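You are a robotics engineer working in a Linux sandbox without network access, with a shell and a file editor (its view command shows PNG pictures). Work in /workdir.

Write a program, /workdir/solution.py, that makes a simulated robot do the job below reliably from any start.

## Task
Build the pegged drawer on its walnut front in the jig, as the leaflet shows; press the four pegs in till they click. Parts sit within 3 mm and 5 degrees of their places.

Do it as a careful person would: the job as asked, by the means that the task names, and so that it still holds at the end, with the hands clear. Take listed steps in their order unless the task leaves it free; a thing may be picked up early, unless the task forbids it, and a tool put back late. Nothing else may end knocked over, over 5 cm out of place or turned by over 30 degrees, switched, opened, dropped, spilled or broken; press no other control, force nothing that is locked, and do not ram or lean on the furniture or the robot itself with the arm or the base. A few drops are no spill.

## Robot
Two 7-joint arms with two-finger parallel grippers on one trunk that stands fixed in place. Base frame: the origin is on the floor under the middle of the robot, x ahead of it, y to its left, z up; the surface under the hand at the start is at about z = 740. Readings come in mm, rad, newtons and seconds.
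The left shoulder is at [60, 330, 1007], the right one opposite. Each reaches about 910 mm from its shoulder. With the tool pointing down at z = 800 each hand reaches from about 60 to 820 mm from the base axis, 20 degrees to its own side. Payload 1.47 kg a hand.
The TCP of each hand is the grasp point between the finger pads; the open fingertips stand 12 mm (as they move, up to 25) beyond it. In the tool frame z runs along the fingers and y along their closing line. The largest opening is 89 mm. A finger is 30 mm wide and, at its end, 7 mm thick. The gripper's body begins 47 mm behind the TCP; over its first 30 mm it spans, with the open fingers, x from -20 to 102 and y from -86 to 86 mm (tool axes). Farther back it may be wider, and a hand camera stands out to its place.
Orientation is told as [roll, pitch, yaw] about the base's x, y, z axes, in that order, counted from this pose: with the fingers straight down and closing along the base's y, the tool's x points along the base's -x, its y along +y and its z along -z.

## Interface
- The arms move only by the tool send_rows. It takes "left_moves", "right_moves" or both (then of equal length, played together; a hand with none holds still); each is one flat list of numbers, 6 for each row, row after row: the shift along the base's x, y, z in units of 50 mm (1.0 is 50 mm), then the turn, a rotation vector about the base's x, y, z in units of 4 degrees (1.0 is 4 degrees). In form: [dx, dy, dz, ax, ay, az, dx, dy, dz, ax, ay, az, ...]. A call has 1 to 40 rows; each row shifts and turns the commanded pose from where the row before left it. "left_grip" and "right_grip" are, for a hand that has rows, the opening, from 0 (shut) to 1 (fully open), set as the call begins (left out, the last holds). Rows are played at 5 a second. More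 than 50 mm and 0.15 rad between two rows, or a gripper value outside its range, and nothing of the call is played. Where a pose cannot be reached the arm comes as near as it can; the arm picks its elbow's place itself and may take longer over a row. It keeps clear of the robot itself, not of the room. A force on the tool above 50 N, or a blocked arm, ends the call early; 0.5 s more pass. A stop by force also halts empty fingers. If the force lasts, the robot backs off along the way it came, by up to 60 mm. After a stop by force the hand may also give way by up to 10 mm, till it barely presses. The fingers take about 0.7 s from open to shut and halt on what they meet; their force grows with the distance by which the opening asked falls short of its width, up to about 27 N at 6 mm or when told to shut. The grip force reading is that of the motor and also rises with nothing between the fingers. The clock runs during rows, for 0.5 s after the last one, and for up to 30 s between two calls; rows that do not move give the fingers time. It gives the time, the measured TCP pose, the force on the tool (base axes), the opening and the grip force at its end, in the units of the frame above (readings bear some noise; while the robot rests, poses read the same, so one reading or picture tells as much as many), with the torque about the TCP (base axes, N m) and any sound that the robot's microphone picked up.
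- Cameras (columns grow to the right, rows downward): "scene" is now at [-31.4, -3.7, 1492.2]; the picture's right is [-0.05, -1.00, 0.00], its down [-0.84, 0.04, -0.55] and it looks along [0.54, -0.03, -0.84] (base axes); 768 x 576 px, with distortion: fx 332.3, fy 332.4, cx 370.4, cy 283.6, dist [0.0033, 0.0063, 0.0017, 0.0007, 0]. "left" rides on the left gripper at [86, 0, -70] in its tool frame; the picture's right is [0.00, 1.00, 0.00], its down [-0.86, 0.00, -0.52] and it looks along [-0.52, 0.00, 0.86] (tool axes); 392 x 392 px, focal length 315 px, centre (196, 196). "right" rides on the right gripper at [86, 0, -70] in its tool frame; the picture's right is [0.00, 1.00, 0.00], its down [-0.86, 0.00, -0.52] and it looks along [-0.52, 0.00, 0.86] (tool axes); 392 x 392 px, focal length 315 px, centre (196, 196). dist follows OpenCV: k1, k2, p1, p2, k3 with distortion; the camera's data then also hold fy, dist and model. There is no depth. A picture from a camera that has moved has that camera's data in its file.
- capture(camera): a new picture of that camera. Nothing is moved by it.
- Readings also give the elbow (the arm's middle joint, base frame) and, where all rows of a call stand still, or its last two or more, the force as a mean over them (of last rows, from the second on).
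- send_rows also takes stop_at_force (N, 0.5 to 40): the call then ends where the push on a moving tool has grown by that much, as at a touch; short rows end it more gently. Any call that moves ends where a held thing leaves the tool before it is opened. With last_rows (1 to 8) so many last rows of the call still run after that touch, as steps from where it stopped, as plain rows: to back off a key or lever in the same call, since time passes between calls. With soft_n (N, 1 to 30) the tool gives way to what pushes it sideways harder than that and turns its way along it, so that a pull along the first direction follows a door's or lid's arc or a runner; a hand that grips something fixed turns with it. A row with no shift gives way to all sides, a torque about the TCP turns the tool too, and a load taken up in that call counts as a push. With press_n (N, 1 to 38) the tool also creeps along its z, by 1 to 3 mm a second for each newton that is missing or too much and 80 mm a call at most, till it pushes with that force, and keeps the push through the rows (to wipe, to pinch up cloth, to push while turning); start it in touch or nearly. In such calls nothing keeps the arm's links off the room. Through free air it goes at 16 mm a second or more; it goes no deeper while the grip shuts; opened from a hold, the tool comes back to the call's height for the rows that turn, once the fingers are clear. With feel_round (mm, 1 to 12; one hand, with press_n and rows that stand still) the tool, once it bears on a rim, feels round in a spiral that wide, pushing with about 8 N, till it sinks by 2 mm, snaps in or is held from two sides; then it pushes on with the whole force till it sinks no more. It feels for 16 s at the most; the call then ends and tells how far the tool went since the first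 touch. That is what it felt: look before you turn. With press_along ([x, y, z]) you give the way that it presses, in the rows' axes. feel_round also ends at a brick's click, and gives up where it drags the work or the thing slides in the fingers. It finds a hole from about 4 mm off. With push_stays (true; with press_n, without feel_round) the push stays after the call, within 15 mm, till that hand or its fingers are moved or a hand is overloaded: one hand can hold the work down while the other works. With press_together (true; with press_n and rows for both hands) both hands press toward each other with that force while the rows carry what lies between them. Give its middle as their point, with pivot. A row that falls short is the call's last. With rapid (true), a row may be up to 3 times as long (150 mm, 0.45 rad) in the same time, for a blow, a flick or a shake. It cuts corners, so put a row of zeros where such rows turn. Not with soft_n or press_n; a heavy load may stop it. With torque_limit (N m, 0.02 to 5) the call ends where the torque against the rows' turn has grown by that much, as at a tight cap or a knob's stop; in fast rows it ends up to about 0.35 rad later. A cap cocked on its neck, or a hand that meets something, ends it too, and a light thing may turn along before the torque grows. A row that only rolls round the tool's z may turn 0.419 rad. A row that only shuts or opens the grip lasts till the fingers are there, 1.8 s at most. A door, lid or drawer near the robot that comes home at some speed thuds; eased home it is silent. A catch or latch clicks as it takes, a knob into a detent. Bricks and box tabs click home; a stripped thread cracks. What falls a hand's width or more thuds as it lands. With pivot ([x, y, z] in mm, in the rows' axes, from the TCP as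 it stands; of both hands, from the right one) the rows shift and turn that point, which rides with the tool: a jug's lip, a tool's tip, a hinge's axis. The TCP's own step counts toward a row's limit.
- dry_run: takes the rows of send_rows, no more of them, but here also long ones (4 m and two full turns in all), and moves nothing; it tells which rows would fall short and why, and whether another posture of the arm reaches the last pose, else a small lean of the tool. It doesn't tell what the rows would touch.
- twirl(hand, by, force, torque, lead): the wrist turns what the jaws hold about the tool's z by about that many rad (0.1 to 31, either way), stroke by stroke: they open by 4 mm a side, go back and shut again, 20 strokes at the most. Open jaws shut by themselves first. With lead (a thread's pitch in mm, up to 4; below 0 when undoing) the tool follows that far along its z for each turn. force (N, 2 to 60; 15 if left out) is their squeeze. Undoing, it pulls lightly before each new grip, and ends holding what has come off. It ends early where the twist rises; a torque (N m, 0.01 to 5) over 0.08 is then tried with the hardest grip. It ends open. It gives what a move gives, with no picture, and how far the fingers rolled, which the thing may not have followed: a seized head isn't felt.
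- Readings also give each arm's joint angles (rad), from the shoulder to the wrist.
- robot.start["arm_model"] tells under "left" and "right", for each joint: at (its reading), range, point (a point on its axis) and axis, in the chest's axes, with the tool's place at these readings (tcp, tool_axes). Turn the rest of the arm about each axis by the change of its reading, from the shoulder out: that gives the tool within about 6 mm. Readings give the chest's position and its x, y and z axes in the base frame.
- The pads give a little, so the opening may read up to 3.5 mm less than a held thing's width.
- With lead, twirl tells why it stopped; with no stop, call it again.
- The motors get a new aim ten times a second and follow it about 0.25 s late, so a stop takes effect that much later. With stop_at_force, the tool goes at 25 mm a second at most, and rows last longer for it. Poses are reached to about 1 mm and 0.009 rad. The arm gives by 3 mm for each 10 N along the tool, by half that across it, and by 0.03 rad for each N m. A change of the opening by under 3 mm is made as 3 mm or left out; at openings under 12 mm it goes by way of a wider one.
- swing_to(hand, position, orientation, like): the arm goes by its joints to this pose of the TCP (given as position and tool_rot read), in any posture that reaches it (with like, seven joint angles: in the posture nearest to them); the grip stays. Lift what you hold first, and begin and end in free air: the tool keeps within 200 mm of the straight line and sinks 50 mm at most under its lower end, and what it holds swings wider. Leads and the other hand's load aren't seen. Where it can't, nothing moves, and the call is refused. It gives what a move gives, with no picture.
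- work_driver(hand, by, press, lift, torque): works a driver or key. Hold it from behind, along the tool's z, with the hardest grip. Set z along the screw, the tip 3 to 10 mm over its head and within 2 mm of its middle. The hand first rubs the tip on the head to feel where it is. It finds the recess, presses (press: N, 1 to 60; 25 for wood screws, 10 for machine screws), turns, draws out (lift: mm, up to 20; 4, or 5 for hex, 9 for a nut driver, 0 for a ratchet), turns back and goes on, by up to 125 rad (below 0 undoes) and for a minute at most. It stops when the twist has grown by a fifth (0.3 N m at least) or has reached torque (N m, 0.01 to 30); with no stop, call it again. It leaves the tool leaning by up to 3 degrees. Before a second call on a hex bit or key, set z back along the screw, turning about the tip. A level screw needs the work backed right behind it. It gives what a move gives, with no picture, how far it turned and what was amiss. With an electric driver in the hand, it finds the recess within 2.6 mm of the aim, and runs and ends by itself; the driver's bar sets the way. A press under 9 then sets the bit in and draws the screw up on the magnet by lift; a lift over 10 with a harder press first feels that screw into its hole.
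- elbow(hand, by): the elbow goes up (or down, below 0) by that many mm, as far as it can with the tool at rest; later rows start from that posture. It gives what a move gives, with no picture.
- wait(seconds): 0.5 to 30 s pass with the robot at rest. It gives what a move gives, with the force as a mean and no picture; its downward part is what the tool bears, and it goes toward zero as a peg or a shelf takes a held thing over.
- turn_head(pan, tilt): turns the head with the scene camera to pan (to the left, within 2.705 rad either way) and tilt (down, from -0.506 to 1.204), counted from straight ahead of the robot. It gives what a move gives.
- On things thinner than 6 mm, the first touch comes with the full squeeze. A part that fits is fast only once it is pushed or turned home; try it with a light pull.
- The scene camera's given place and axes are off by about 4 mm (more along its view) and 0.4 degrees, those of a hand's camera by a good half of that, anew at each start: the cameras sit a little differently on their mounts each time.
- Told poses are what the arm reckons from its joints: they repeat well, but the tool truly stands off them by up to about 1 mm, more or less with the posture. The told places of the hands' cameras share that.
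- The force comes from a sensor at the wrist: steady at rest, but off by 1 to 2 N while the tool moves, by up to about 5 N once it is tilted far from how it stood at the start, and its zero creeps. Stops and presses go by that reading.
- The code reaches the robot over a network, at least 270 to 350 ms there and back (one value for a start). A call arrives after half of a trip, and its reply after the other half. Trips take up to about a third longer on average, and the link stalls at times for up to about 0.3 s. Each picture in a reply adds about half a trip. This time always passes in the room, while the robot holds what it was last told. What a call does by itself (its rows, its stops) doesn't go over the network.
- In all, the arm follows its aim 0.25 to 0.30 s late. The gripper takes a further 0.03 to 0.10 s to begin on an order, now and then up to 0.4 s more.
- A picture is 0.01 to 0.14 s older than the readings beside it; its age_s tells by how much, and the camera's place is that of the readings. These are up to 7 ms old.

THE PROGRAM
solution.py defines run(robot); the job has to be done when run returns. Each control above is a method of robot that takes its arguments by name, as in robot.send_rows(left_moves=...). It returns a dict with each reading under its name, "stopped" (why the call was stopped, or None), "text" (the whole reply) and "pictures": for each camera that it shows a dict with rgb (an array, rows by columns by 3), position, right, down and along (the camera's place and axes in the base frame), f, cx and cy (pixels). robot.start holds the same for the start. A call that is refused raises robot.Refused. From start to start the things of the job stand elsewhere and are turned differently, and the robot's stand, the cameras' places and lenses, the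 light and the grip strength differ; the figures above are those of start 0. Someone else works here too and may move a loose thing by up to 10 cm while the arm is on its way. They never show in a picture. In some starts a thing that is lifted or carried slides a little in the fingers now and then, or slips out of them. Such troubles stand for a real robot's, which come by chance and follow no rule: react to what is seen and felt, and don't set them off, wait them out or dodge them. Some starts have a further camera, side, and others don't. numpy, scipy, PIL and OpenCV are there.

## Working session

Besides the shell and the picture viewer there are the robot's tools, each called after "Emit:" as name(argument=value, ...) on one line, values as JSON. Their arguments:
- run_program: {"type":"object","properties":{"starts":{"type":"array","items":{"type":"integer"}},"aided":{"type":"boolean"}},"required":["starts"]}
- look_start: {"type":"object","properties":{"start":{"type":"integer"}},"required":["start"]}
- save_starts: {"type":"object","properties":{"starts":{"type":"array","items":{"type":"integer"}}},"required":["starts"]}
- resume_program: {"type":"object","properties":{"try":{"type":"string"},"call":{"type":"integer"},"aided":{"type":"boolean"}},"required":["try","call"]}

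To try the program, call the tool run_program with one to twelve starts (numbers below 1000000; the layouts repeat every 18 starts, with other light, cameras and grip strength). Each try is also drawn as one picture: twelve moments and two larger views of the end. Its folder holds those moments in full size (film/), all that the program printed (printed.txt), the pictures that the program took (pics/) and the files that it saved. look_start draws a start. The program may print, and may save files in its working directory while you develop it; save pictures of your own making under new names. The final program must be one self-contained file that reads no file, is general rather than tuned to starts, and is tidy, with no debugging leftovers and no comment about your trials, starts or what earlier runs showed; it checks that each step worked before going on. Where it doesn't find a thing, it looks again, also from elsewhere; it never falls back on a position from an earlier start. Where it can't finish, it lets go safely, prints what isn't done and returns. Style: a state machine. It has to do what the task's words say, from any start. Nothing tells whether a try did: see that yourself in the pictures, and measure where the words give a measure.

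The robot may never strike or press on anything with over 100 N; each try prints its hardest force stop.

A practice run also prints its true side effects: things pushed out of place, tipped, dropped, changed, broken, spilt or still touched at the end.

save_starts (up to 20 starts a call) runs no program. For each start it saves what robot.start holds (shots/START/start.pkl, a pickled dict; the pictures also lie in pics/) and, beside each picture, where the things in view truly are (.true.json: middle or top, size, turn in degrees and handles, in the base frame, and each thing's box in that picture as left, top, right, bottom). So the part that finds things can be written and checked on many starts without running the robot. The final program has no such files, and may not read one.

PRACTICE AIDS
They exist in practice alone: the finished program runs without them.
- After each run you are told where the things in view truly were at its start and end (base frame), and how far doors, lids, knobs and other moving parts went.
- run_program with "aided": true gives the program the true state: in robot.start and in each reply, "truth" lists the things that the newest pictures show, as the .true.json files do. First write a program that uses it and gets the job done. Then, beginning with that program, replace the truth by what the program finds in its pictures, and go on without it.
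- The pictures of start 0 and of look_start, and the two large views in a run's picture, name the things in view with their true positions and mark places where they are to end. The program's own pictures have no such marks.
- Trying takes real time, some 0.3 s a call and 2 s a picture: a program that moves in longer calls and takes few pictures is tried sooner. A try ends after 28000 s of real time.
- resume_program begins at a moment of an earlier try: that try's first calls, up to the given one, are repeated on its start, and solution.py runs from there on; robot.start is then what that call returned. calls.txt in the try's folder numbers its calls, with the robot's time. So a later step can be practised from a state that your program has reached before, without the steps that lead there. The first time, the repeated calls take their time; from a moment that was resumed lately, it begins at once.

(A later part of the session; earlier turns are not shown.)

```bash
cd /workdir; cat src/c_finding.py
```

```text
# ---------------------------------------------------------------- finding things by colour

# log(red / green) and log(blue / green), each less that of the table's green mat
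COLOURS = {'mat': (0, 0), 'grey': (0.2, 0.13), 'maple': (0.32, -0.11), 'walnut': (0.52, -0.05), 'red': (1.2, 0)}
UNSEEN = 0.5


def colour_maps(view):
    """For each colour, how well each pixel matches it, from 0 to 1."""
    if view.colours is None:
        red, green, blue = np.log(cv2.GaussianBlur(view.image, (0, 0), 0.7) + 4).transpose(2, 0, 1)
        tones = np.stack([red - green, blue - green, green], -1)
        lit = tones[(green > 3.9) & (green < 5.4)]
        greenness = -np.maximum(lit[:, 0], lit[:, 1]) - lit[:, :2].mean(1)
        mat = np.median(lit[greenness > 0.75 * np.percentile(greenness, 96)], axis=0)
        tones -= mat
        misses = {name: norm(tones[..., :2] - colour) for name, colour in COLOURS.items()}
        darkness = np.clip(-tones[..., 2] / 0.6, 0, 1) * (tones[..., 1] > -0.1)
        misses['maple'] += 0.12 * darkness
        weights = {name: np.exp(-miss / 0.03) for name, miss in misses.items()}
        weights['walnut'] *= cv2.dilate(np.uint8(misses['red'] < 0.45), np.ones((9, 9))) == 0
        total = sum(weights.values()) + np.exp(-0.25 / 0.03)
        bright = np.clip((tones[..., 2] + 2.0) / 0.5, 0, 1)
        view.colours = {name: np.float32(bright * weight / total) for name, weight in weights.items()}
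    return view.colours


def covered(view, bodies, grow=1):
    """The pixels that the bodies and the grippers take up."""
    mask = np.zeros(view.image.shape[:2], np.uint8)
    for body in [*bodies, *view.screens]:
        points = body.pose(lattice(body.shape.low, body.shape.high, 40))
        points = points[view.pose.local(points)[:, 2] > 15]
        if len(points) > 2:
            cv2.fillConvexPoly(mask, cv2.convexHull(np.int32(view.project(points).round())), 1)
    return cv2.dilate(mask, np.ones((2 * grow + 1,) * 2, np.uint8)) > 0


def table_extent(view):
    """The least and the greatest x and y of the mat."""
    mat = cv2.morphologyEx(np.uint8(colour_maps(view)['mat'] > 0.9), cv2.MORPH_OPEN, np.ones((5, 5)))
    _, labels, stats, _ = cv2.connectedComponentsWithStats(mat)
    rows, columns = np.nonzero(labels == 1 + stats[1:, cv2.CC_STAT_AREA].argmax())
    return np.percentile(view.land(np.stack([columns, rows], 1), TABLE)[:, :2], (0.05, 99.95), axis=0)


def grid(low, high, step):
    """Places on the table between two corners."""
    return np.stack(np.meshgrid(*(np.arange(a, b, step) for a, b in zip(low[:2], high[:2])), TABLE), -1).reshape(-1, 3)


def spot(view, pieces, yaws, spots, known=(), rim=9.0):
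    """The best pose on the table for a thing made of (shape, pose, colour) pieces, and its score from 0 to 1.

    The score tells how well the pieces have their colours, and the table round the first piece has the mat's.
    """
    hidden = covered(view, known)
    maps = {name: np.where(hidden, np.float32(UNSEEN), image) for name, image in colour_maps(view).items()}
    samples = []
    for shape, pose, colour in pieces:
        points = lattice(shape.low, shape.high, norm(shape.high - shape.low) / 14)
        middle = (shape.low + shape.high) / 2
        points = points[shape.distance(points) < 1.5] if isinstance(shape, Turned) else points
        samples.append((pose(points), pose(middle + (points - middle) * (1 - 3 / (shape.high - shape.low))), colour))
    surface, core, colour = samples[0]
    low, high = surface.min(0), surface.max(0)
    ring = lattice(low - rim, high + rim, norm(high - low) / 14)
    ring = ring[(ring[:, 2] == low[2] - rim) & ((ring[:, :2] <= low[:2] - rim) | (ring[:, :2] >= high[:2] + rim)).any(1)]
    samples.append((ring * (1, 1, 0), ring * (1, 1, 0), 'mat'))
    probes = [(0, 0, high[2])] + [0.35 * (high - low)[:2].max() * level(way) + high[2] * Z for way in range(0, 360, 15)]
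    spots = spots[view.frames(spots, -60)]
    spots = spots[sample(maps[colour] * ~hidden, view.project(spots[:, None] + probes)).max(1, initial=0) > 0.5]
    best = None, 0.0
    tiles = np.round(spots[:, :2] / 150)
    for tile, yaw in itertools.product(np.unique(tiles, axis=0), yaws):
        here = spots[(tiles == tile).all(1)]
        frame = placed(here.mean(0), yaw)
        eye = frame.local(view.pose.p)
        shares = {}
        for surface, inner, colour in samples:
            seen = np.all([shape.passage(pose.local(surface), pose.local(eye)) < 1 for shape, pose, _ in pieces], axis=0)
            if seen.any():
                points = here[:, None] + inner[seen][::seen.sum() // 60 + 1] @ frame.R.T
                shares.setdefault(colour, []).append(sample(maps[colour], view.project(points), outside=UNSEEN).mean(1))
        scores = np.prod([np.mean(share, axis=0) for share in shares.values()], axis=0) ** (1 / len(shares))
        here, scores = here[scores > max(best[1], 0.4)], scores[scores > max(best[1], 0.4)]
        for body in known if len(here) else ():
            scores *= body.distance(here[:, None] + core @ frame.R.T).min(1) > -6
        if scores.max(initial=0) > best[1]:
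            best = placed(here[scores.argmax()], yaw), scores.max()
    return best


SIDE_SLOTS = {way: Pose((0, 35 * way, 6)) for way in (1, -1)}
RACK_SLOTS = [Pose((0, y, 4)) for y in RACK_HOLES]
BOTTOM_SLOT = Pose((0, 0, 95))
LEAFLET_LEAN = Pose(R=turn(30 * Y))
LOOKS = {
    'jig': [(JIG, Pose(), 'maple'), (FRONT, Pose(30 * Z), 'walnut')] + [(bar, Pose(), 'grey') for bar in JIG_BARS],
    'bottom stand': [(BOTTOM_STAND, Pose(), 'grey'), (BOTTOM, BOTTOM_SLOT, 'maple')],
    'side stand': [(SIDE_STAND, Pose(), 'grey')] + [(SIDES[way], slot, 'maple') for way, slot in SIDE_SLOTS.items()],
    'rack': [(RACK, Pose(), 'grey')] + [(PEG, slot, 'walnut') for slot in RACK_SLOTS],
    'leaflet': [(LEAFLET, LEAFLET_LEAN, 'grey')],
}


def resting(shape, *turns):
    """The poses of a shape that lies on a plane after each of the turns, and after another half turn about z."""
    poses = []
    for vector, yaw in itertools.product(turns, (0, 180)):
        R = turn(yaw * Z) @ turn(vector)
        corners = Body('', shape, Pose(R=R)).corners()
        poses.append(Pose(-np.append(corners.mean(0)[:2], corners[:, 2].min()), R))
    return poses


LIES = {BACK: resting(BACK, 0 * X, 180 * X), BOTTOM: resting(BOTTOM, 90 * Y),
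        PEG: [placed(0 * Z, yaw) @ Pose((-19, 0, 3.8), turn(84 * Y)) for yaw in (0, 180)],
        **{shape: resting(shape, 90 * X, -90 * X) for shape in SIDES.values()}}
```

```bash
cd /workdir; cat src/d_arm.py
```

```text
# ---------------------------------------------------------------- the arms

DOWN = np.diag([-1.0, 1.0, -1.0])
OPEN = 89.0


class Dropped(Trouble):
    """The held part has left the fingers."""


def tool_at(point, yaw, tilt=(0, 0, 0)):
    """The tool pointing down with that yaw, then tilted by a rotation vector."""
    return Pose(point, turn(tilt) @ turn(yaw * Z) @ DOWN)


def tilt_and_yaw(pose):
    tilt = turn_between(-Z, pose.R[:, 2])
    return tilt, heading(turn(-tilt) @ -pose.R[:, 0])


def eased(length):
    """Shares of a move that starts and ends gently, with no step longer than 1 / length."""
    count = int(np.ceil(max(1.0, 1.57 * length if length > 1 else 1.0)))
    return (1 - np.cos(np.pi * np.arange(1, count + 1) / count)) / 2


@functools.lru_cache
def gripper_points(width):
    """Points on the gripper's surface in the tool frame, closest together on the fingers."""
    boxes = np.reshape(gripper_boxes(width), (-1, 3, 2))
    return np.vstack([lattice(*box.T, 8 if box[2, 0] > -30 else 20) for box in boxes])


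def clearance(points, bodies, radius=0.0):
    """The least distance from the points, or from balls about them, to the bodies."""
    return min((body.distance(points) - radius).min() for body in bodies)


class Chain:
    """The kinematics of an arm."""

    def __init__(self, model, chest):
        self.rest = np.array(model['at'])
        self.limits = np.array(model['range'])
        self.points = chest(model['point'])
        self.axes = unit(np.array(model['axis']) @ chest.R.T)
        self.tool = chest @ Pose(model['tcp'], Rotation.from_matrix(np.array(model['tool_axes']).T).as_matrix())
        self.shoulder = self.points[0]
        self.length = norm(self.points[3] - self.shoulder) + norm(self.points[5] - self.points[3])

    def forward(self, joints):
        """The tool's pose and the joints' points and axes."""
        turns = Rotation.from_rotvec(self.axes * (joints - self.rest)[:, None]).as_matrix()
        R, p = np.eye(3), np.zeros(3)
        points, axes = np.empty((7, 3)), np.empty((7, 3))
        for i in range(7):
            points[i], axes[i] = R @ self.points[i] + p, R @ self.axes[i]
            R = R @ turns[i]
            p = points[i] - R @ self.points[i]
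        return Pose(p, R) @ self.tool, points, axes

    def spare(self, goal):
        """Roughly how much farther the arm could stretch at this pose."""
        along = goal.R[:, 2]
        way = goal.p - 247 * along - self.shoulder
        return self.length - np.hypot(way @ along, norm(np.cross(way, along)) - 76)

    def solve(self, goal, joints=None):
        """Joint angles for the pose, near the given ones or else with the elbow up; None if out of reach."""
        if self.spare(goal) < 8:
            return None
        fresh = joints is None
        if fresh:
            azimuth = np.radians(heading(goal.p - 247 * goal.R[:, 2] - self.shoulder))
            joints = np.array([azimuth * self.axes[0, 2], 0, 0, 1.5, 0, 1.4, 0])
            here = self.forward(joints)[0]
            joints[6] = np.radians(wrap(tilt_and_yaw(goal)[1] - tilt_and_yaw(here)[1])) * self.axes[6] @ -self.tool.R[:, 2]
        ease = np.array([1, 1, 0.15, 1, 1, 1, 1])
        for _ in range(25):
            pose, points, axes = self.forward(joints)
            shift, rotation = pose.way_to(goal)
            miss = np.concatenate([shift, 200 * np.radians(rotation)])
            if norm(miss) < 1:
                break
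            slope = np.vstack([np.cross(axes, pose.p - points).T, 200 * axes.T])
            change = ease * (slope.T @ np.linalg.solve(slope * ease @ slope.T + 100 * np.eye(6), miss))
            joints = joints + change / max(1, abs(change).max() / 0.5)
        else:
            return None
        if fresh:
            joints[6] = np.radians(wrap(np.degrees(joints[6])))
        within = (joints > self.limits[:, 0] + 0.08) & (joints < self.limits[:, 1] - 0.08)
        return joints if within.all() and joints[5] > 0.15 else None

    def strain(self, pose):
        """A cost for a pose that bends the arm to near its limits."""
        joints = self.solve(pose)
        if joints is None:
            return np.inf
        return 25 / self.spare(pose) + 3 * (abs(joints) - (9, 9, 0.5, 2.5, 1.2, 2.4, 2.5)).clip(0).sum() + 3 * max(0, 0.5 - joints[5])

    def links(self, joints):
        """The centres and radii of balls that cover the arm from the elbow to the gripper."""
        pose, points, _ = self.forward(joints)
        centres = np.vstack([np.linspace(points[3], points[5], 8), pose(np.outer((-180, -225, -270), Z))])
        return centres, np.array([60] * 8 + [48] * 3)


class Arm:
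    """One arm with its gripper, its camera and the part that it holds."""

    def __init__(self, cell, name):
        self.cell, self.name = cell, name
        start = cell.reading
        self.chain = Chain(start['arm_model'][name], Pose(start['chest position'], np.array(start['chest axes']).T))
        self.way = 1 if name == 'left' else -1
        self.home = tool_at(self.chain.shoulder + (90, 380 * self.way, 100), -100 * self.way)
        self.aim = self.pose()
        self.mount = Pose()
        self.view = View(start['pictures'][name])
        self.camera = self.aim.inverse() @ self.view.pose
        self.load = self.grasp = self.load_width = None
        self.yielding = False

    def read(self, key):
        return self.cell.reading[f'{self.name}_{key}']

    def pose(self):
        return Pose(self.read('position'), Rotation.from_euler('xyz', self.read('tool_rot')).as_matrix() @ DOWN)

    def joints(self):
        return np.array(self.read('joint angles'))

    def other(self):
        return self.cell.arms[self.cell.arms[0] is self]

    def hull(self, pose=None, width=None):
        """The gripper as bodies, the camera's housing last."""
        pose = pose or self.pose()
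        return [Body(self.name, Block(box), pose) for box in gripper_boxes(self.read('width') if width is None else width)]

    def bodies(self, pose=None, width=None):
        """The gripper and the arm as bodies, as they stand or as they would stand at a pose."""
        joints = self.joints() if pose is None else self.chain.solve(pose)
        centres, radii = self.chain.links(joints)
        upper = np.linspace(self.chain.shoulder, centres[0], 5)
        balls = zip([*centres, *upper], [*radii, *[75] * 5])
        return self.hull(pose, width) + [Body(self.name, Block(np.tile((-0.85 * r, 0.85 * r), 3)), Pose(c)) for c, r in balls]

    def obstacles(self):
        """All that this arm must not touch: the things on the table and the other arm."""
        return [body for body in self.cell.bodies() if body is not self.load] + self.other().bodies()

    def room(self, pose, width, obstacles, joints=None):
        """The clearance of the gripper and arm at a pose; negative if it is out of reach."""
        joints = self.chain.solve(pose, joints)
        if joints is None:
            return -100.0
        centres, radii = self.chain.links(joints)
        return min(clearance(pose(gripper_points(width)), obstacles), clearance(centres, obstacles, radii) + 10)

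    def rows(self, poses):
        """The rows that lead along the poses, rounded as the robot rounds them, and the pose at their end."""
        aim, rows = self.aim, []
        for pose in poses:
            shift, rotation = aim.way_to(pose)
            shift, rotation = np.round(shift, 1), np.degrees(np.round(np.radians(rotation), 3))
            rows += [float(value) for value in (*shift / 50, *rotation / 4)]
            aim = aim.turned(rotation) + shift
        return {f'{self.name}_moves': rows}, aim

    def send(self, poses, width=None, **options):
        """Play the poses as rows; tells whether the call was stopped."""
        if width is not None:
            options[f'{self.name}_grip'] = float(np.clip(width / OPEN, 0, 1))
        for first in range(0, len(poses), 40):
            rows, end = self.rows(poses[first:first + 40])
            self.cell.reading = self.cell.robot.send_rows(**rows, **options)
            stopped = self.cell.reading['stopped']
            self.aim = self.pose() if stopped else end
            if stopped:
                break
        note('send', self, stopped)
        if self.load is not None:
            self.load.pose = self.pose() @ self.grasp
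            if self.read('width') < self.load_width - 2.5 or 'left the tool' in (stopped or ''):
                part, self.load = self.load, None
                raise Dropped(f'the {part.name} slipped out of the fingers')
        return bool(stopped)

    def carrying(self, pose):
        """The tool pose that gives the load this pose."""
        return pose @ self.grasp.inverse()

    def open(self, width):
        self.load = None
        self.send([self.aim] * 2, width)

    def shut(self):
        """Shut the fingers and tell the opening at which they halt."""
        self.send([self.aim] * 3, 0)
        self.load_width = self.read('width')
        return self.load_width

    def hold(self, part):
        self.load, self.grasp = part, self.pose().inverse() @ part.pose

    def straight(self, goal, step):
        shift, rotation = self.aim.way_to(goal)
        return [self.aim.blend(goal, share) for share in eased(max(norm(shift) / step, norm(rotation) / min(step / 2, 7)))]

    def arrive(self, goal):
        """Check that the tool has come to the goal, and make up for a small miss."""
        if not self.pose().near(goal, 2, 0.8):
            self.aim = self.pose()
            if not self.aim.near(goal, 15, 6) or self.send(self.straight(goal, 5)) or not self.pose().near(goal, 3, 1.5):
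                self.aim = self.pose()
                raise Trouble(f'the {self.name} hand did not reach its place')

    def line(self, goal, step=15, width=None):
        """Go straight to the goal through free air."""
        if self.send(self.straight(goal, step), width):
            raise Trouble(f'the {self.name} hand was stopped on its way')
        self.arrive(goal)

    def settle(self, goal):
        """Come down onto a near goal in free air. The arm ignores tiny steps, so the last ones are large."""
        self.send(self.straight(goal + 5 * Z, 5) + [goal + 5 * Z, goal + 2.5 * Z, goal])
        self.aim = self.aim.blend(self.pose(), 0.35)

    def steps(self, goal, step=2.5):
        """Poses at even steps to the goal."""
        shift, rotation = self.aim.way_to(goal)
        count = max(1, int(max(norm(shift) / step, norm(rotation))))
        return [self.aim.blend(goal, (k + 1) / count) for k in range(count)]

    def feel(self, goal, force, step=2.5):
        """Go straight to the goal at a crawl; tells whether something was touched on the way."""
        return self.send(self.steps(goal, step), stop_at_force=force)

    def feel_round(self, radius, force):
        """Press down and feel in a spiral for a hole."""
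        self.send([self.aim] * 2, press_n=force, press_along=[0, 0, -1], feel_round=radius)
        note('felt', self.cell.reading['stopped'])
        self.aim = self.pose()

    def leg(self, a, b, winding, curved, step):
        """Poses from a to b; winding adds whole turns of yaw, and a curved leg goes round the shoulder."""
        (tilt_a, yaw_a), (tilt_b, yaw_b) = tilt_and_yaw(a), tilt_and_yaw(b)
        yaw = wrap(yaw_b - yaw_a) + 360 * winding
        out_a, out_b = a.p - self.chain.shoulder, b.p - self.chain.shoulder
        swing = wrap(heading(out_b) - heading(out_a)) if curved else 0.0
        out_b = turn(-swing * Z) @ out_b
        length = norm(out_b - out_a) + np.radians(abs(swing)) * max(norm(out_a), norm(out_b))
        return [tool_at(self.chain.shoulder + turn(share * swing * Z) @ (out_a + share * (out_b - out_a)),
                        yaw_a + share * yaw, tilt_a + share * (tilt_b - tilt_a))
                for share in eased(max(length / step, (abs(yaw) + norm(tilt_b - tilt_a)) / 8))]

    def raised(self, pose, height):
        """The pose lifted to that height and drawn toward the shoulder as far as the reach demands."""
        pose = pose + max(0.0, height - pose.p[2]) * Z
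        for _ in range(30):
            if self.chain.spare(pose) < 15:
                pose = pose - 10 * level(heading(pose.p - self.chain.shoulder))
        return pose

    def clear(self, postures, poses, surface, margins):
        """Whether the links keep clear of the bodies in margins, and the tool's surface points by each body's margin."""
        centres, radii = (np.concatenate(part) for part in zip(*map(self.chain.links, postures)))
        trail = np.array([pose(surface) for pose in poses])
        trail = np.concatenate([trail, (trail[1:] + trail[:-1]) / 2])
        middles, size = trail.mean(1), norm(surface - surface.mean(0)).max()
        return clearance(centres, margins, radii) > 0 and all(
            body.distance(trail[body.distance(middles) < size + margin]).min(initial=np.inf) >= margin
            for body, margin in margins.items())

    def passable(self, poses, surface, margins):
        """Whether the arm can follow the poses and touches nothing on the way."""
        postures = [self.joints()]
        for pose in poses:
            postures.append(self.chain.solve(pose, postures[-1]))
            if postures[-1] is None or abs(postures[-1] - postures[-2]).max() > 0.6:
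                return False
        return self.clear(postures, poses, surface, margins)

    def surface(self, width=None):
        """Points on the gripper and on what it holds, in the tool frame."""
        points = gripper_points(self.read('width') if width is None else width)
        if self.load is None:
            return points
        return np.vstack([points, self.grasp(lattice(self.load.shape.low, self.load.shape.high, 12))])

    def detours(self, start, goal):
        """Lists of poses to pass between start and goal: none, then over the top, then at random."""
        top = max(start.p[2], goal.p[2])
        yield []
        for height in [top, top + 40] + [height for height in (980, 1040, 1100, 1170) if height > top + 60]:
            yield [self.raised(start, height), self.raised(goal, height)]
        chance = np.random.default_rng(0)
        for _ in range(60):
            via = start.blend(goal, chance.random()).turned(chance.normal(0, (12, 12, 40))) + chance.normal((0, 0, 60), 70)
            first, last = (chance.choice([pose @ Pose(-reach * Z), pose + reach * Z])
                           for pose, reach in zip((start, goal), chance.uniform(0, 120, 2)))
            yield [first, self.raised(via, TABLE + 100), last]

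    def routes(self, start, goal, surface):
        """Paths from start to goal that keep clear of everything, the simplest first."""
        margins = {body: min(10.0, clearance(start(surface), [body]) - 1.5, max(clearance(goal(surface), [body]) - 1.5, -3))
                   for body in self.obstacles()}
        if any(body.name == self.other().name and clearance(goal(surface), [body]) < 10 for body in margins):
            return
        step = 40 if self.load is None else 22
        for vias in self.detours(start, goal):
            marks = [start, *vias, goal]
            for curved, winding in itertools.product((False, True), (0, 1, -1)) if len(vias) < 3 else [(False, 0)]:
                main = len(vias) // 2
                poses = [pose for k, (a, b) in enumerate(zip(marks, marks[1:])) if k == main or not a.near(b, 0.1, 0.1)
                         for pose in self.leg(a, b, winding * (k == main), curved and k == main, step)]
                if self.passable([start] + poses, surface, margins):
                    yield poses

    def glide(self, goal, width=None):
        """Go to the goal by rows, along a clear path that the robot confirms to be in reach."""
        if not self.pose().near(self.aim, 2, 0.8):
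            self.aim = self.pose()
        for poses in itertools.islice(self.routes(self.aim, goal, self.surface(width)), 4):
            rows, _ = self.rows(poses[::-(len(poses) // 40 + 1)][::-1])
            if 'fall short' not in self.cell.robot.dry_run(**rows)['text']:
                if self.send(poses, width):
                    raise Trouble(f'the {self.name} hand was stopped on its way')
                return self.arrive(goal)
            note('dry run refused', self.name)
        if self.other().make_way():
            return self.glide(goal, width)
        note('stuck', self, goal)
        raise Trouble(f'the {self.name} hand has no clear way')

    def aloft(self, pose, joints):
        """A pose above the given one from which the arm can swing over everything on the table, and its posture."""
        tilt, yaw = tilt_and_yaw(pose)
        for twist in (0, 25, -25, 50, -50, 80, -80):
            above = self.raised(tool_at(pose.p, yaw + twist, tilt * min(1, 30 / max(norm(tilt), 1))), 1070)
            posture = self.chain.solve(above, joints)
            if posture is not None and abs(posture[6]) < 2.75:
                return above, posture
        return pose, joints

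    def swing(self, goal, joints):
        """Go by the joints to a pose and posture, if the way is clear; tells whether it was."""
        postures = np.linspace(self.joints(), joints, 30)
        if not self.clear(postures, [self.chain.forward(q)[0] for q in postures], self.surface(), dict.fromkeys(self.obstacles(), 15)):
            return False
        try:
            self.cell.reading = self.cell.robot.swing_to(
                hand=self.name, position=goal.p.tolist(), like=joints.tolist(),
                orientation=Rotation.from_matrix(goal.R @ DOWN).as_euler('xyz').tolist())
        except self.cell.robot.Refused:
            return False
        self.aim = self.pose()
        note('swing', self, self.cell.reading['stopped'])
        return True

    def travel(self, goal, width=None):
        """Go to the goal by a clear way. Rows let the elbow wander, so an empty hand swings over long distances."""
        joints = self.chain.solve(goal)
        if joints is None:
            raise Trouble(f'the place is out of the {self.name} hand\'s reach')
        if self.load is None and (abs(joints - self.joints()) > (0.45, 9, 0.45, 9, 1.2, 9, 2.2)).any():
            if self.pose().p[2] < 1060:
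                self.glide(self.aloft(self.pose(), self.joints())[0])
            if not self.swing(*self.aloft(goal, joints)) and self.other().make_way():
                self.swing(*self.aloft(goal, joints))
        if width is not None or not self.pose().near(goal, 2, 1):
            self.glide(goal, width)

    def park(self):
        self.yielding = True
        try:
            self.travel(self.home)
        finally:
            self.yielding = False

    def make_way(self):
        """Park an idle hand for the sake of the other one; tells whether it moved."""
        idle = self.load is None and not self.yielding and not self.pose().near(self.home, 5, 5)
        if idle and not self.other().yielding:
            note('makes way', self.name)
            self.park()
            return True
        return False

    def sight(self, pose, marks, screens):
        """The share of the marks that the camera sees from a tool pose, with the fingers open."""
        camera = pose @ self.camera
        local = camera.local(marks)
        framed = abs(local[:, :2]).max(1) < 0.56 * local[:, 2]
        return np.sum(in_sight(marks[framed], camera.p, screens + self.hull(pose, OPEN)[:-2])) / len(marks)

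    def viewpoint(self, target, distance, cost, avoid=(), marks=None):
        """The tool pose of least cost(pose, direction to the camera) from which the camera sees the marks about a target.

        It keeps clear of the bodies in avoid too.
        """
        obstacles = self.obstacles() + list(avoid)
        marks = np.array([target] if marks is None else marks)
        screens = [body for body in obstacles if body.distance(target) > -1 and body.name != 'path']
        tilts = [np.zeros(3)] + [size * level(way) for size in (15, 30, 45, 60) for way in range(0, 360, 30)]
        options = []
        for tilt, yaw, farther in itertools.product(tilts, range(0, 360, 20), (1, 1.2, 1.5)):
            pose = tool_at((0, 0, 0), yaw, tilt)
            pose = pose + (target - (pose @ self.camera)(np.array((0, -0.1, 1)) * distance * farther))
            if self.chain.spare(pose) > 12:
                options.append((cost(pose, unit(pose(self.camera.p) - target)) + norm(tilt) / 45 + 4 * (farther - 1), pose))
        best, least = None, np.inf
        for price, pose in sorted(options, key=lambda option: option[0])[:800]:
            if price < least:
                price += self.chain.strain(pose)
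            if price < least:
                share = self.sight(pose, marks, screens)
                price += 4 * (1 - share)
                if share >= 0.4 and price < least and self.room(pose, OPEN, obstacles) > 20:
                    best, least = pose, price
        if best is None:
            raise Trouble(f'the {self.name} hand cannot get a view')
        return best

    def look(self):
        picture = self.cell.robot.capture(camera=self.name)['pictures'][self.name]
        note('picture', self.name, picture, self.cell)
        last, self.view = self.view, View(picture, self.mount, self.hull()[:-1] + self.other().bodies())
        if last and last.told.near(self.view.told, 70, 8):
            self.view.place(self.view.told, last.slack)
        return self.view
```

```bash
cd /workdir; cat src/e_cell.py
```

```text
# ---------------------------------------------------------------- what is on the table

# How far a body may be off along and about its axes, by how it is supported.
FIXED = np.array([0.01, 0.01, 0.01, 0.001, 0.001, 0.001])
LYING = np.array([3, 3, 0.7, 0.2, 0.2, 2])
STANDING = np.array([1, 1, 0.5, 1, 0.6, 0.7])
HELD = np.array([3, 1, 3, 0.4, 2.5, 0.4])


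def from_direction(wanted):
    """A viewpoint cost that prefers the camera in that direction from its target."""
    return lambda pose, direction: angle_between(direction, wanted) / 15


def raised_direction(azimuth, elevation):
    return turn(azimuth * Z) @ turn(-elevation * Y) @ X


class Cell:
    """The robot and what is known of the things before it. A body whose pose is None has not been found."""

    def __init__(self, robot):
        self.robot, self.reading = robot, robot.start
        self.arms = [Arm(self, 'left'), Arm(self, 'right')]
        self.head_mount = self.extent = None
        self.table = Body('table', Block((-500, 1500, -1200, 1200, TABLE - 100, TABLE)), Pose())
        self.columns = [Body('arm base', Block((-85, 85, -85, 85, -270, 0)), Pose(arm.chain.shoulder)) for arm in self.arms]
        self.front = Body('front', FRONT)
        self.sides = {way: Body(f'{name} side', SIDES[way]) for way, name in ((1, 'left'), (-1, 'right'))}
        self.back, self.bottom = Body('back', BACK), Body('bottom', BOTTOM)
        self.pegs = [Body('peg', PEG) for _ in range(4)]
        self.side_stand, self.bottom_stand = Body('side stand', SIDE_STAND), Body('bottom stand', BOTTOM_STAND)
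        self.rack, self.leaflet = Body('rack', RACK), Body('leaflet', LEAFLET)

    def parts(self):
        return [*self.sides.values(), self.back, self.bottom, *self.pegs]

    def jig(self):
        return [Body('jig', shape, self.front.pose @ Pose(-30 * Z)) for shape in (JIG, *JIG_BARS)]

    def bodies(self):
        bodies = [self.table, *self.columns, self.front, self.side_stand, self.bottom_stand, self.rack, self.leaflet, *self.parts()]
        if self.front.pose:
            bodies += self.jig()
        if self.extent is not None:
            bodies.append(Body('rail', RAIL, Pose((self.extent[1, 0], self.extent[:, 1].mean(), TABLE))))
        if self.leaflet.pose:
            bodies.append(Body('prop', LEAFLET_PROP, self.leaflet.pose @ LEAFLET_LEAN.inverse()))
        return [body for body in bodies if body.pose]

    def things(self, but=()):
        """The bodies that stand on the table."""
        return [body for body in self.bodies() if body is not self.table and body not in but]

    def nearest_arms(self, point):
        return sorted(self.arms, key=lambda arm: norm(point - arm.chain.shoulder))

    def head_view(self, pan=0.0, tilt=0.98):
        """A picture of the head camera, with both arms out of its way."""
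        for arm in self.arms:
            arm.park()
        if norm(np.subtract(self.reading['head pan, tilt'], (pan, tilt))) > 0.02:
            self.reading = self.robot.turn_head(pan=pan, tilt=tilt)
        picture = self.robot.capture(camera='scene')['pictures']['scene']
        note('picture', 'scene', picture, self)
        return View(picture, self.head_mount, [body for arm in self.arms for body in arm.bodies()])

    def hand_view(self, target, distance, direction, arm=None, marks=None):
        """A picture of the target from about that direction, by the given or else the nearer hand."""
        for arm in [arm] if arm else self.nearest_arms(target):
            if norm((arm.other().pose().p - target)[:2]) < 350:
                arm.other().park()
            try:
                pose = arm.viewpoint(target, distance, from_direction(direction), marks=marks)
            except Trouble:
                continue
            arm.travel(pose, OPEN)
            return arm.look()
        raise Trouble('neither hand can get a view')

    def refit(self, views, body, slack, yaw_slack=4.0, play=LYING, riders=()):
        """Fit a body that has at most shifted and turned on its support; tells how well the pictures agree."""
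        others = self.things()
        step = max(norm(view.pose.p - body.middle()) for view in views) / 250
        yaw_step = np.degrees(step / norm(body.shape.high - body.shape.low)[()] * 2.5)
        centre = body.middle()
        search(views, [body, *riders], others, Pose(centre), {0: (slack, step), 1: (slack, step), 5: (yaw_slack, yaw_step)})
        foot = np.append(body.middle()[:2], body.corners()[:, 2].min())
        adjust(views, {body: (Pose(foot, self.front.pose.R), play)}, others, (3, 2, 1.5, 1.5))
        share, count = agreement(views, body, others)
        note('fitted', self, views)
        note('refit', body.name, body.pose, share, count)
        return share if count >= 15 else 0.0

    def refit_stand(self, views, stand, slack):
        """Fit a fixture again, with the parts that stand in it, if the pictures show enough of it."""
        before = stand.pose
        riders = [(part, before.inverse() @ part.pose) for part in self.parts()
                  if part.pose and part.pose.R[2, 2] > 0.95 and stand.distance(part.pose((0, 0, part.shape.low[2] + 5))) < 0]
        if self.refit(views, stand, slack, riders=[part for part, _ in riders]) < 0.45:
            stand.pose = before
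        for part, place in riders:
            part.pose = stand.pose @ place

    def views_of_table(self):
        """Pictures of the head camera, then of the hands' cameras over the parts of the table not yet seen."""
        unseen = grid(self.extent[0] + 20, self.extent[1] - 20, 25)
        unseen = unseen[np.all([body.distance(unseen) > 3 for body in self.things()], axis=0)]
        view = self.head_view()
        for _ in range(12):
            if view:
                unseen = unseen[~view.shows(unseen + 5 * Z, self.things())]
                yield view
            if not len(unseen):
                return
            neighbours = norm(unseen[:, None] - unseen) < 150
            patch = neighbours[(neighbours.sum(1) / (150 + norm(unseen - self.front.pose.p)) ** 3).argmax()]
            try:
                view = self.hand_view(unseen[patch].mean(0), 380, Z, marks=unseen[patch] + 5 * Z)
                patch &= norm(unseen - unseen[patch].mean(0)) < 60
            except Trouble:
                view = None
            unseen = unseen[~patch]

    def spot_part(self, view, part, low, high):
        """The frame on the table in which the view shows the part lying, or None."""
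        size = norm(part.shape.high - part.shape.low)
        yaws, step = (np.arange(0, 360, 15), 2.5) if part.shape is PEG else (np.arange(0, 180, 4), 5)
        spots = grid(np.maximum(low[:2], self.extent[0]), np.minimum(high[:2], self.extent[1]), step)
        pieces = [(part.shape, LIES[part.shape][0], 'walnut' if part.shape is PEG else 'maple')]
        frame, score = spot(view, pieces, yaws, spots, self.things([part]), min(9, size / 8))
        note('spot', part.name, frame, score)
        return frame if score > 0.57 else None

    def examine(self, part, frame):
        """Measure from close by how a part lies that was seen about there; tells whether it is there."""
        size = norm(part.shape.high - part.shape.low)
        for _ in range(3):
            part.pose = frame @ LIES[part.shape][0]
            view = self.hand_view(frame.p, 170 + 0.6 * size, Z, marks=(part.corners() + part.middle()) / 2 + 9 * Z)
            before, frame = frame, self.spot_part(view, part, frame.p - 130, frame.p + 130)
            if not frame:
                break
            if norm(frame.p - before.p) < 35:
                fits = []
                for lie in LIES[part.shape]:
                    part.pose = frame @ lie
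                    share = self.refit([view], part, 7, 1000 / size)
                    fits.append((support([view], part, self.things()), share, part.pose))
                note('lies', [round(fit[0]) for fit in fits])
                _, share, part.pose = max(fits, key=lambda fit: fit[0])
                if share > 0.55:
                    return True
        part.pose = None
        return False

    def locate(self, part):
        """Find a part that lies loose on the table."""
        last, part.pose = part.pose, None
        if last and self.examine(part, placed(np.append(last.p[:2], TABLE))):
            return
        for view in self.views_of_table():
            frame = self.spot_part(view, part, *self.extent)
            if frame and self.examine(part, frame):
                return
        raise Trouble(f'cannot find the {part.name}')

    def survey(self):
        """Find the jig, the stands with their parts, the rack and the leaflet."""
        found = {}
        for pan, tilt in ((0, 0.98), (0.4, 1.05), (-0.4, 1.05)):
            view = self.head_view(pan, tilt)
            self.extent = table_extent(view) if self.extent is None else self.extent
            for name in ('jig', 'bottom stand', 'side stand', 'rack', 'leaflet'):
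                if name not in found:
                    known = [Body(other, shape, pose @ place) for other, pose in found.items() for shape, place, _ in LOOKS[other]]
                    yaws, step = (span(30, 6), 12) if name == 'leaflet' else (span(15, 5), 5)
                    pose, score = spot(view, LOOKS[name], yaws, grid(*self.extent, step), known)
                    note('spot', name, pose, score)
                    if score > 0.6:
                        found[name] = pose
            if len(found) == 5:
                break
        missing = {'jig', 'bottom stand', 'side stand', 'rack'} - set(found)
        if missing:
            raise Trouble(f'cannot find the {" or the ".join(sorted(missing))}')
        self.front.pose = found['jig'] @ Pose(30 * Z)
        self.side_stand.pose, self.bottom_stand.pose, self.rack.pose = found['side stand'], found['bottom stand'], found['rack']
        self.bottom.pose = self.bottom_stand.pose @ BOTTOM_SLOT
        for way, side in self.sides.items():
            side.pose = self.side_stand.pose @ SIDE_SLOTS[way]
        if 'leaflet' in found:
            self.leaflet.pose = found['leaflet'] @ LEAFLET_LEAN
            self.refit([view], self.leaflet, 70, 10)

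    def calibrate(self):
        """Measure the front with each hand from several sides; that also shows how the hands' cameras sit."""
        rough, poses, pictures = self.front.pose, [], []
        for arm in self.arms:
            views, azimuth = [], heading(rough.p - arm.chain.shoulder)
            for yaw, slant in zip(azimuth + arm.way * np.array([50, 140, 220, 300]), (30, 5, 40, 5)):
                def cost(pose, direction):
                    return abs(wrap(tilt_and_yaw(pose)[1] - yaw)) / 20 + abs(angle_between(direction, Z) - slant) / 10
                arm.travel(arm.viewpoint(self.front.pose.p, 250, cost), OPEN)
                views.append(arm.look())
            arm.mount = arm.mount @ calibrate(views, self.front, self.things([self.front]))
            share, _ = agreement(views, self.front, self.things())
            note('calibrated', arm.name, self.front.pose, arm.mount, share)
            if share < 0.65:
                arm.mount, self.front.pose = Pose(), rough
                raise Trouble(f'the {arm.name} camera does not show the front clearly')
            poses.append(self.front.pose)
            pictures.append(views)
            arm.park()
        middle = poses[0].blend(poses[1], 0.5)
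        self.front.pose = placed(middle.p, heading(middle.R[:, 0]))
        for arm, views in zip(self.arms, pictures):
            arm.mount = arm.mount @ adjust(views, {self.front: (self.front.pose, FIXED)}, self.things(), mount_play=MOUNT_PLAY)

    def align_head(self):
        """Find from the measured jig how the head camera sits, and measure the fixtures with it."""
        self.head_mount = None
        view = self.head_view()
        told, seen = view.pose, [Body('front', FRONT, self.front.pose), *self.jig()]
        search([view], seen, [], self.front.pose, {0: (26, 1.3), 1: (26, 1.3)})
        view.place(told + (self.front.pose.p - seen[0].pose.p))
        adjust([view], {body: (body.pose, FIXED) for body in [self.front, *self.jig()]}, (), (2, 1.5, 1.5), MOUNT_PLAY)
        self.head_mount = told.inverse() @ view.pose
        note('head', self.head_mount)
        self.extent = table_extent(view)
        for stand in (self.side_stand, self.bottom_stand, self.rack, self.leaflet):
            if stand.pose:
                self.refit_stand([view], stand, 25)

    def measure(self, arm, partners, watcher, focus, slipped):
        """Fit the held part and the parts that it is to join, in the pictures of its hand and of the watching one."""
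        part, tool, others = arm.load, arm.pose(), self.things()
        views = [arm.look()] + ([watcher.look()] if watcher else [])
        for body in partners:
            body.pose = body.rest or body.pose
        freedom = {body: (body.pose, FIXED if body is self.front else STANDING * 0.6) for body in partners}
        grip = tool @ Pose(15 * Z)
        if slipped:
            adjust(views, freedom, others, (4, 3, 2))
            upright = Pose(grip.p, np.array([unit(np.cross(tool.R[:, 1], Z)), tool.R[:, 1], Z]).T)
            upright.R[:, 2] = np.cross(upright.R[:, 0], upright.R[:, 1])
            size = norm(part.shape.high - part.shape.low)
            search(views, [part], others, upright, {0: (5, 1), 2: (min(24, size / 4), 1), 4: (900 / size + 2, 90 / size)})
        adjust(views, {part: (grip, HELD), **freedom}, others, (3, 2, 1.5, 1.5), focus=focus)
        share, count = agreement(views, part, others)
        note('fitted', self, views)
        note('measure', part.name, part.pose, share, count, 'in hand moved', (tool @ arm.grasp).inverse() @ part.pose)
        arm.hold(part)
        return share
```

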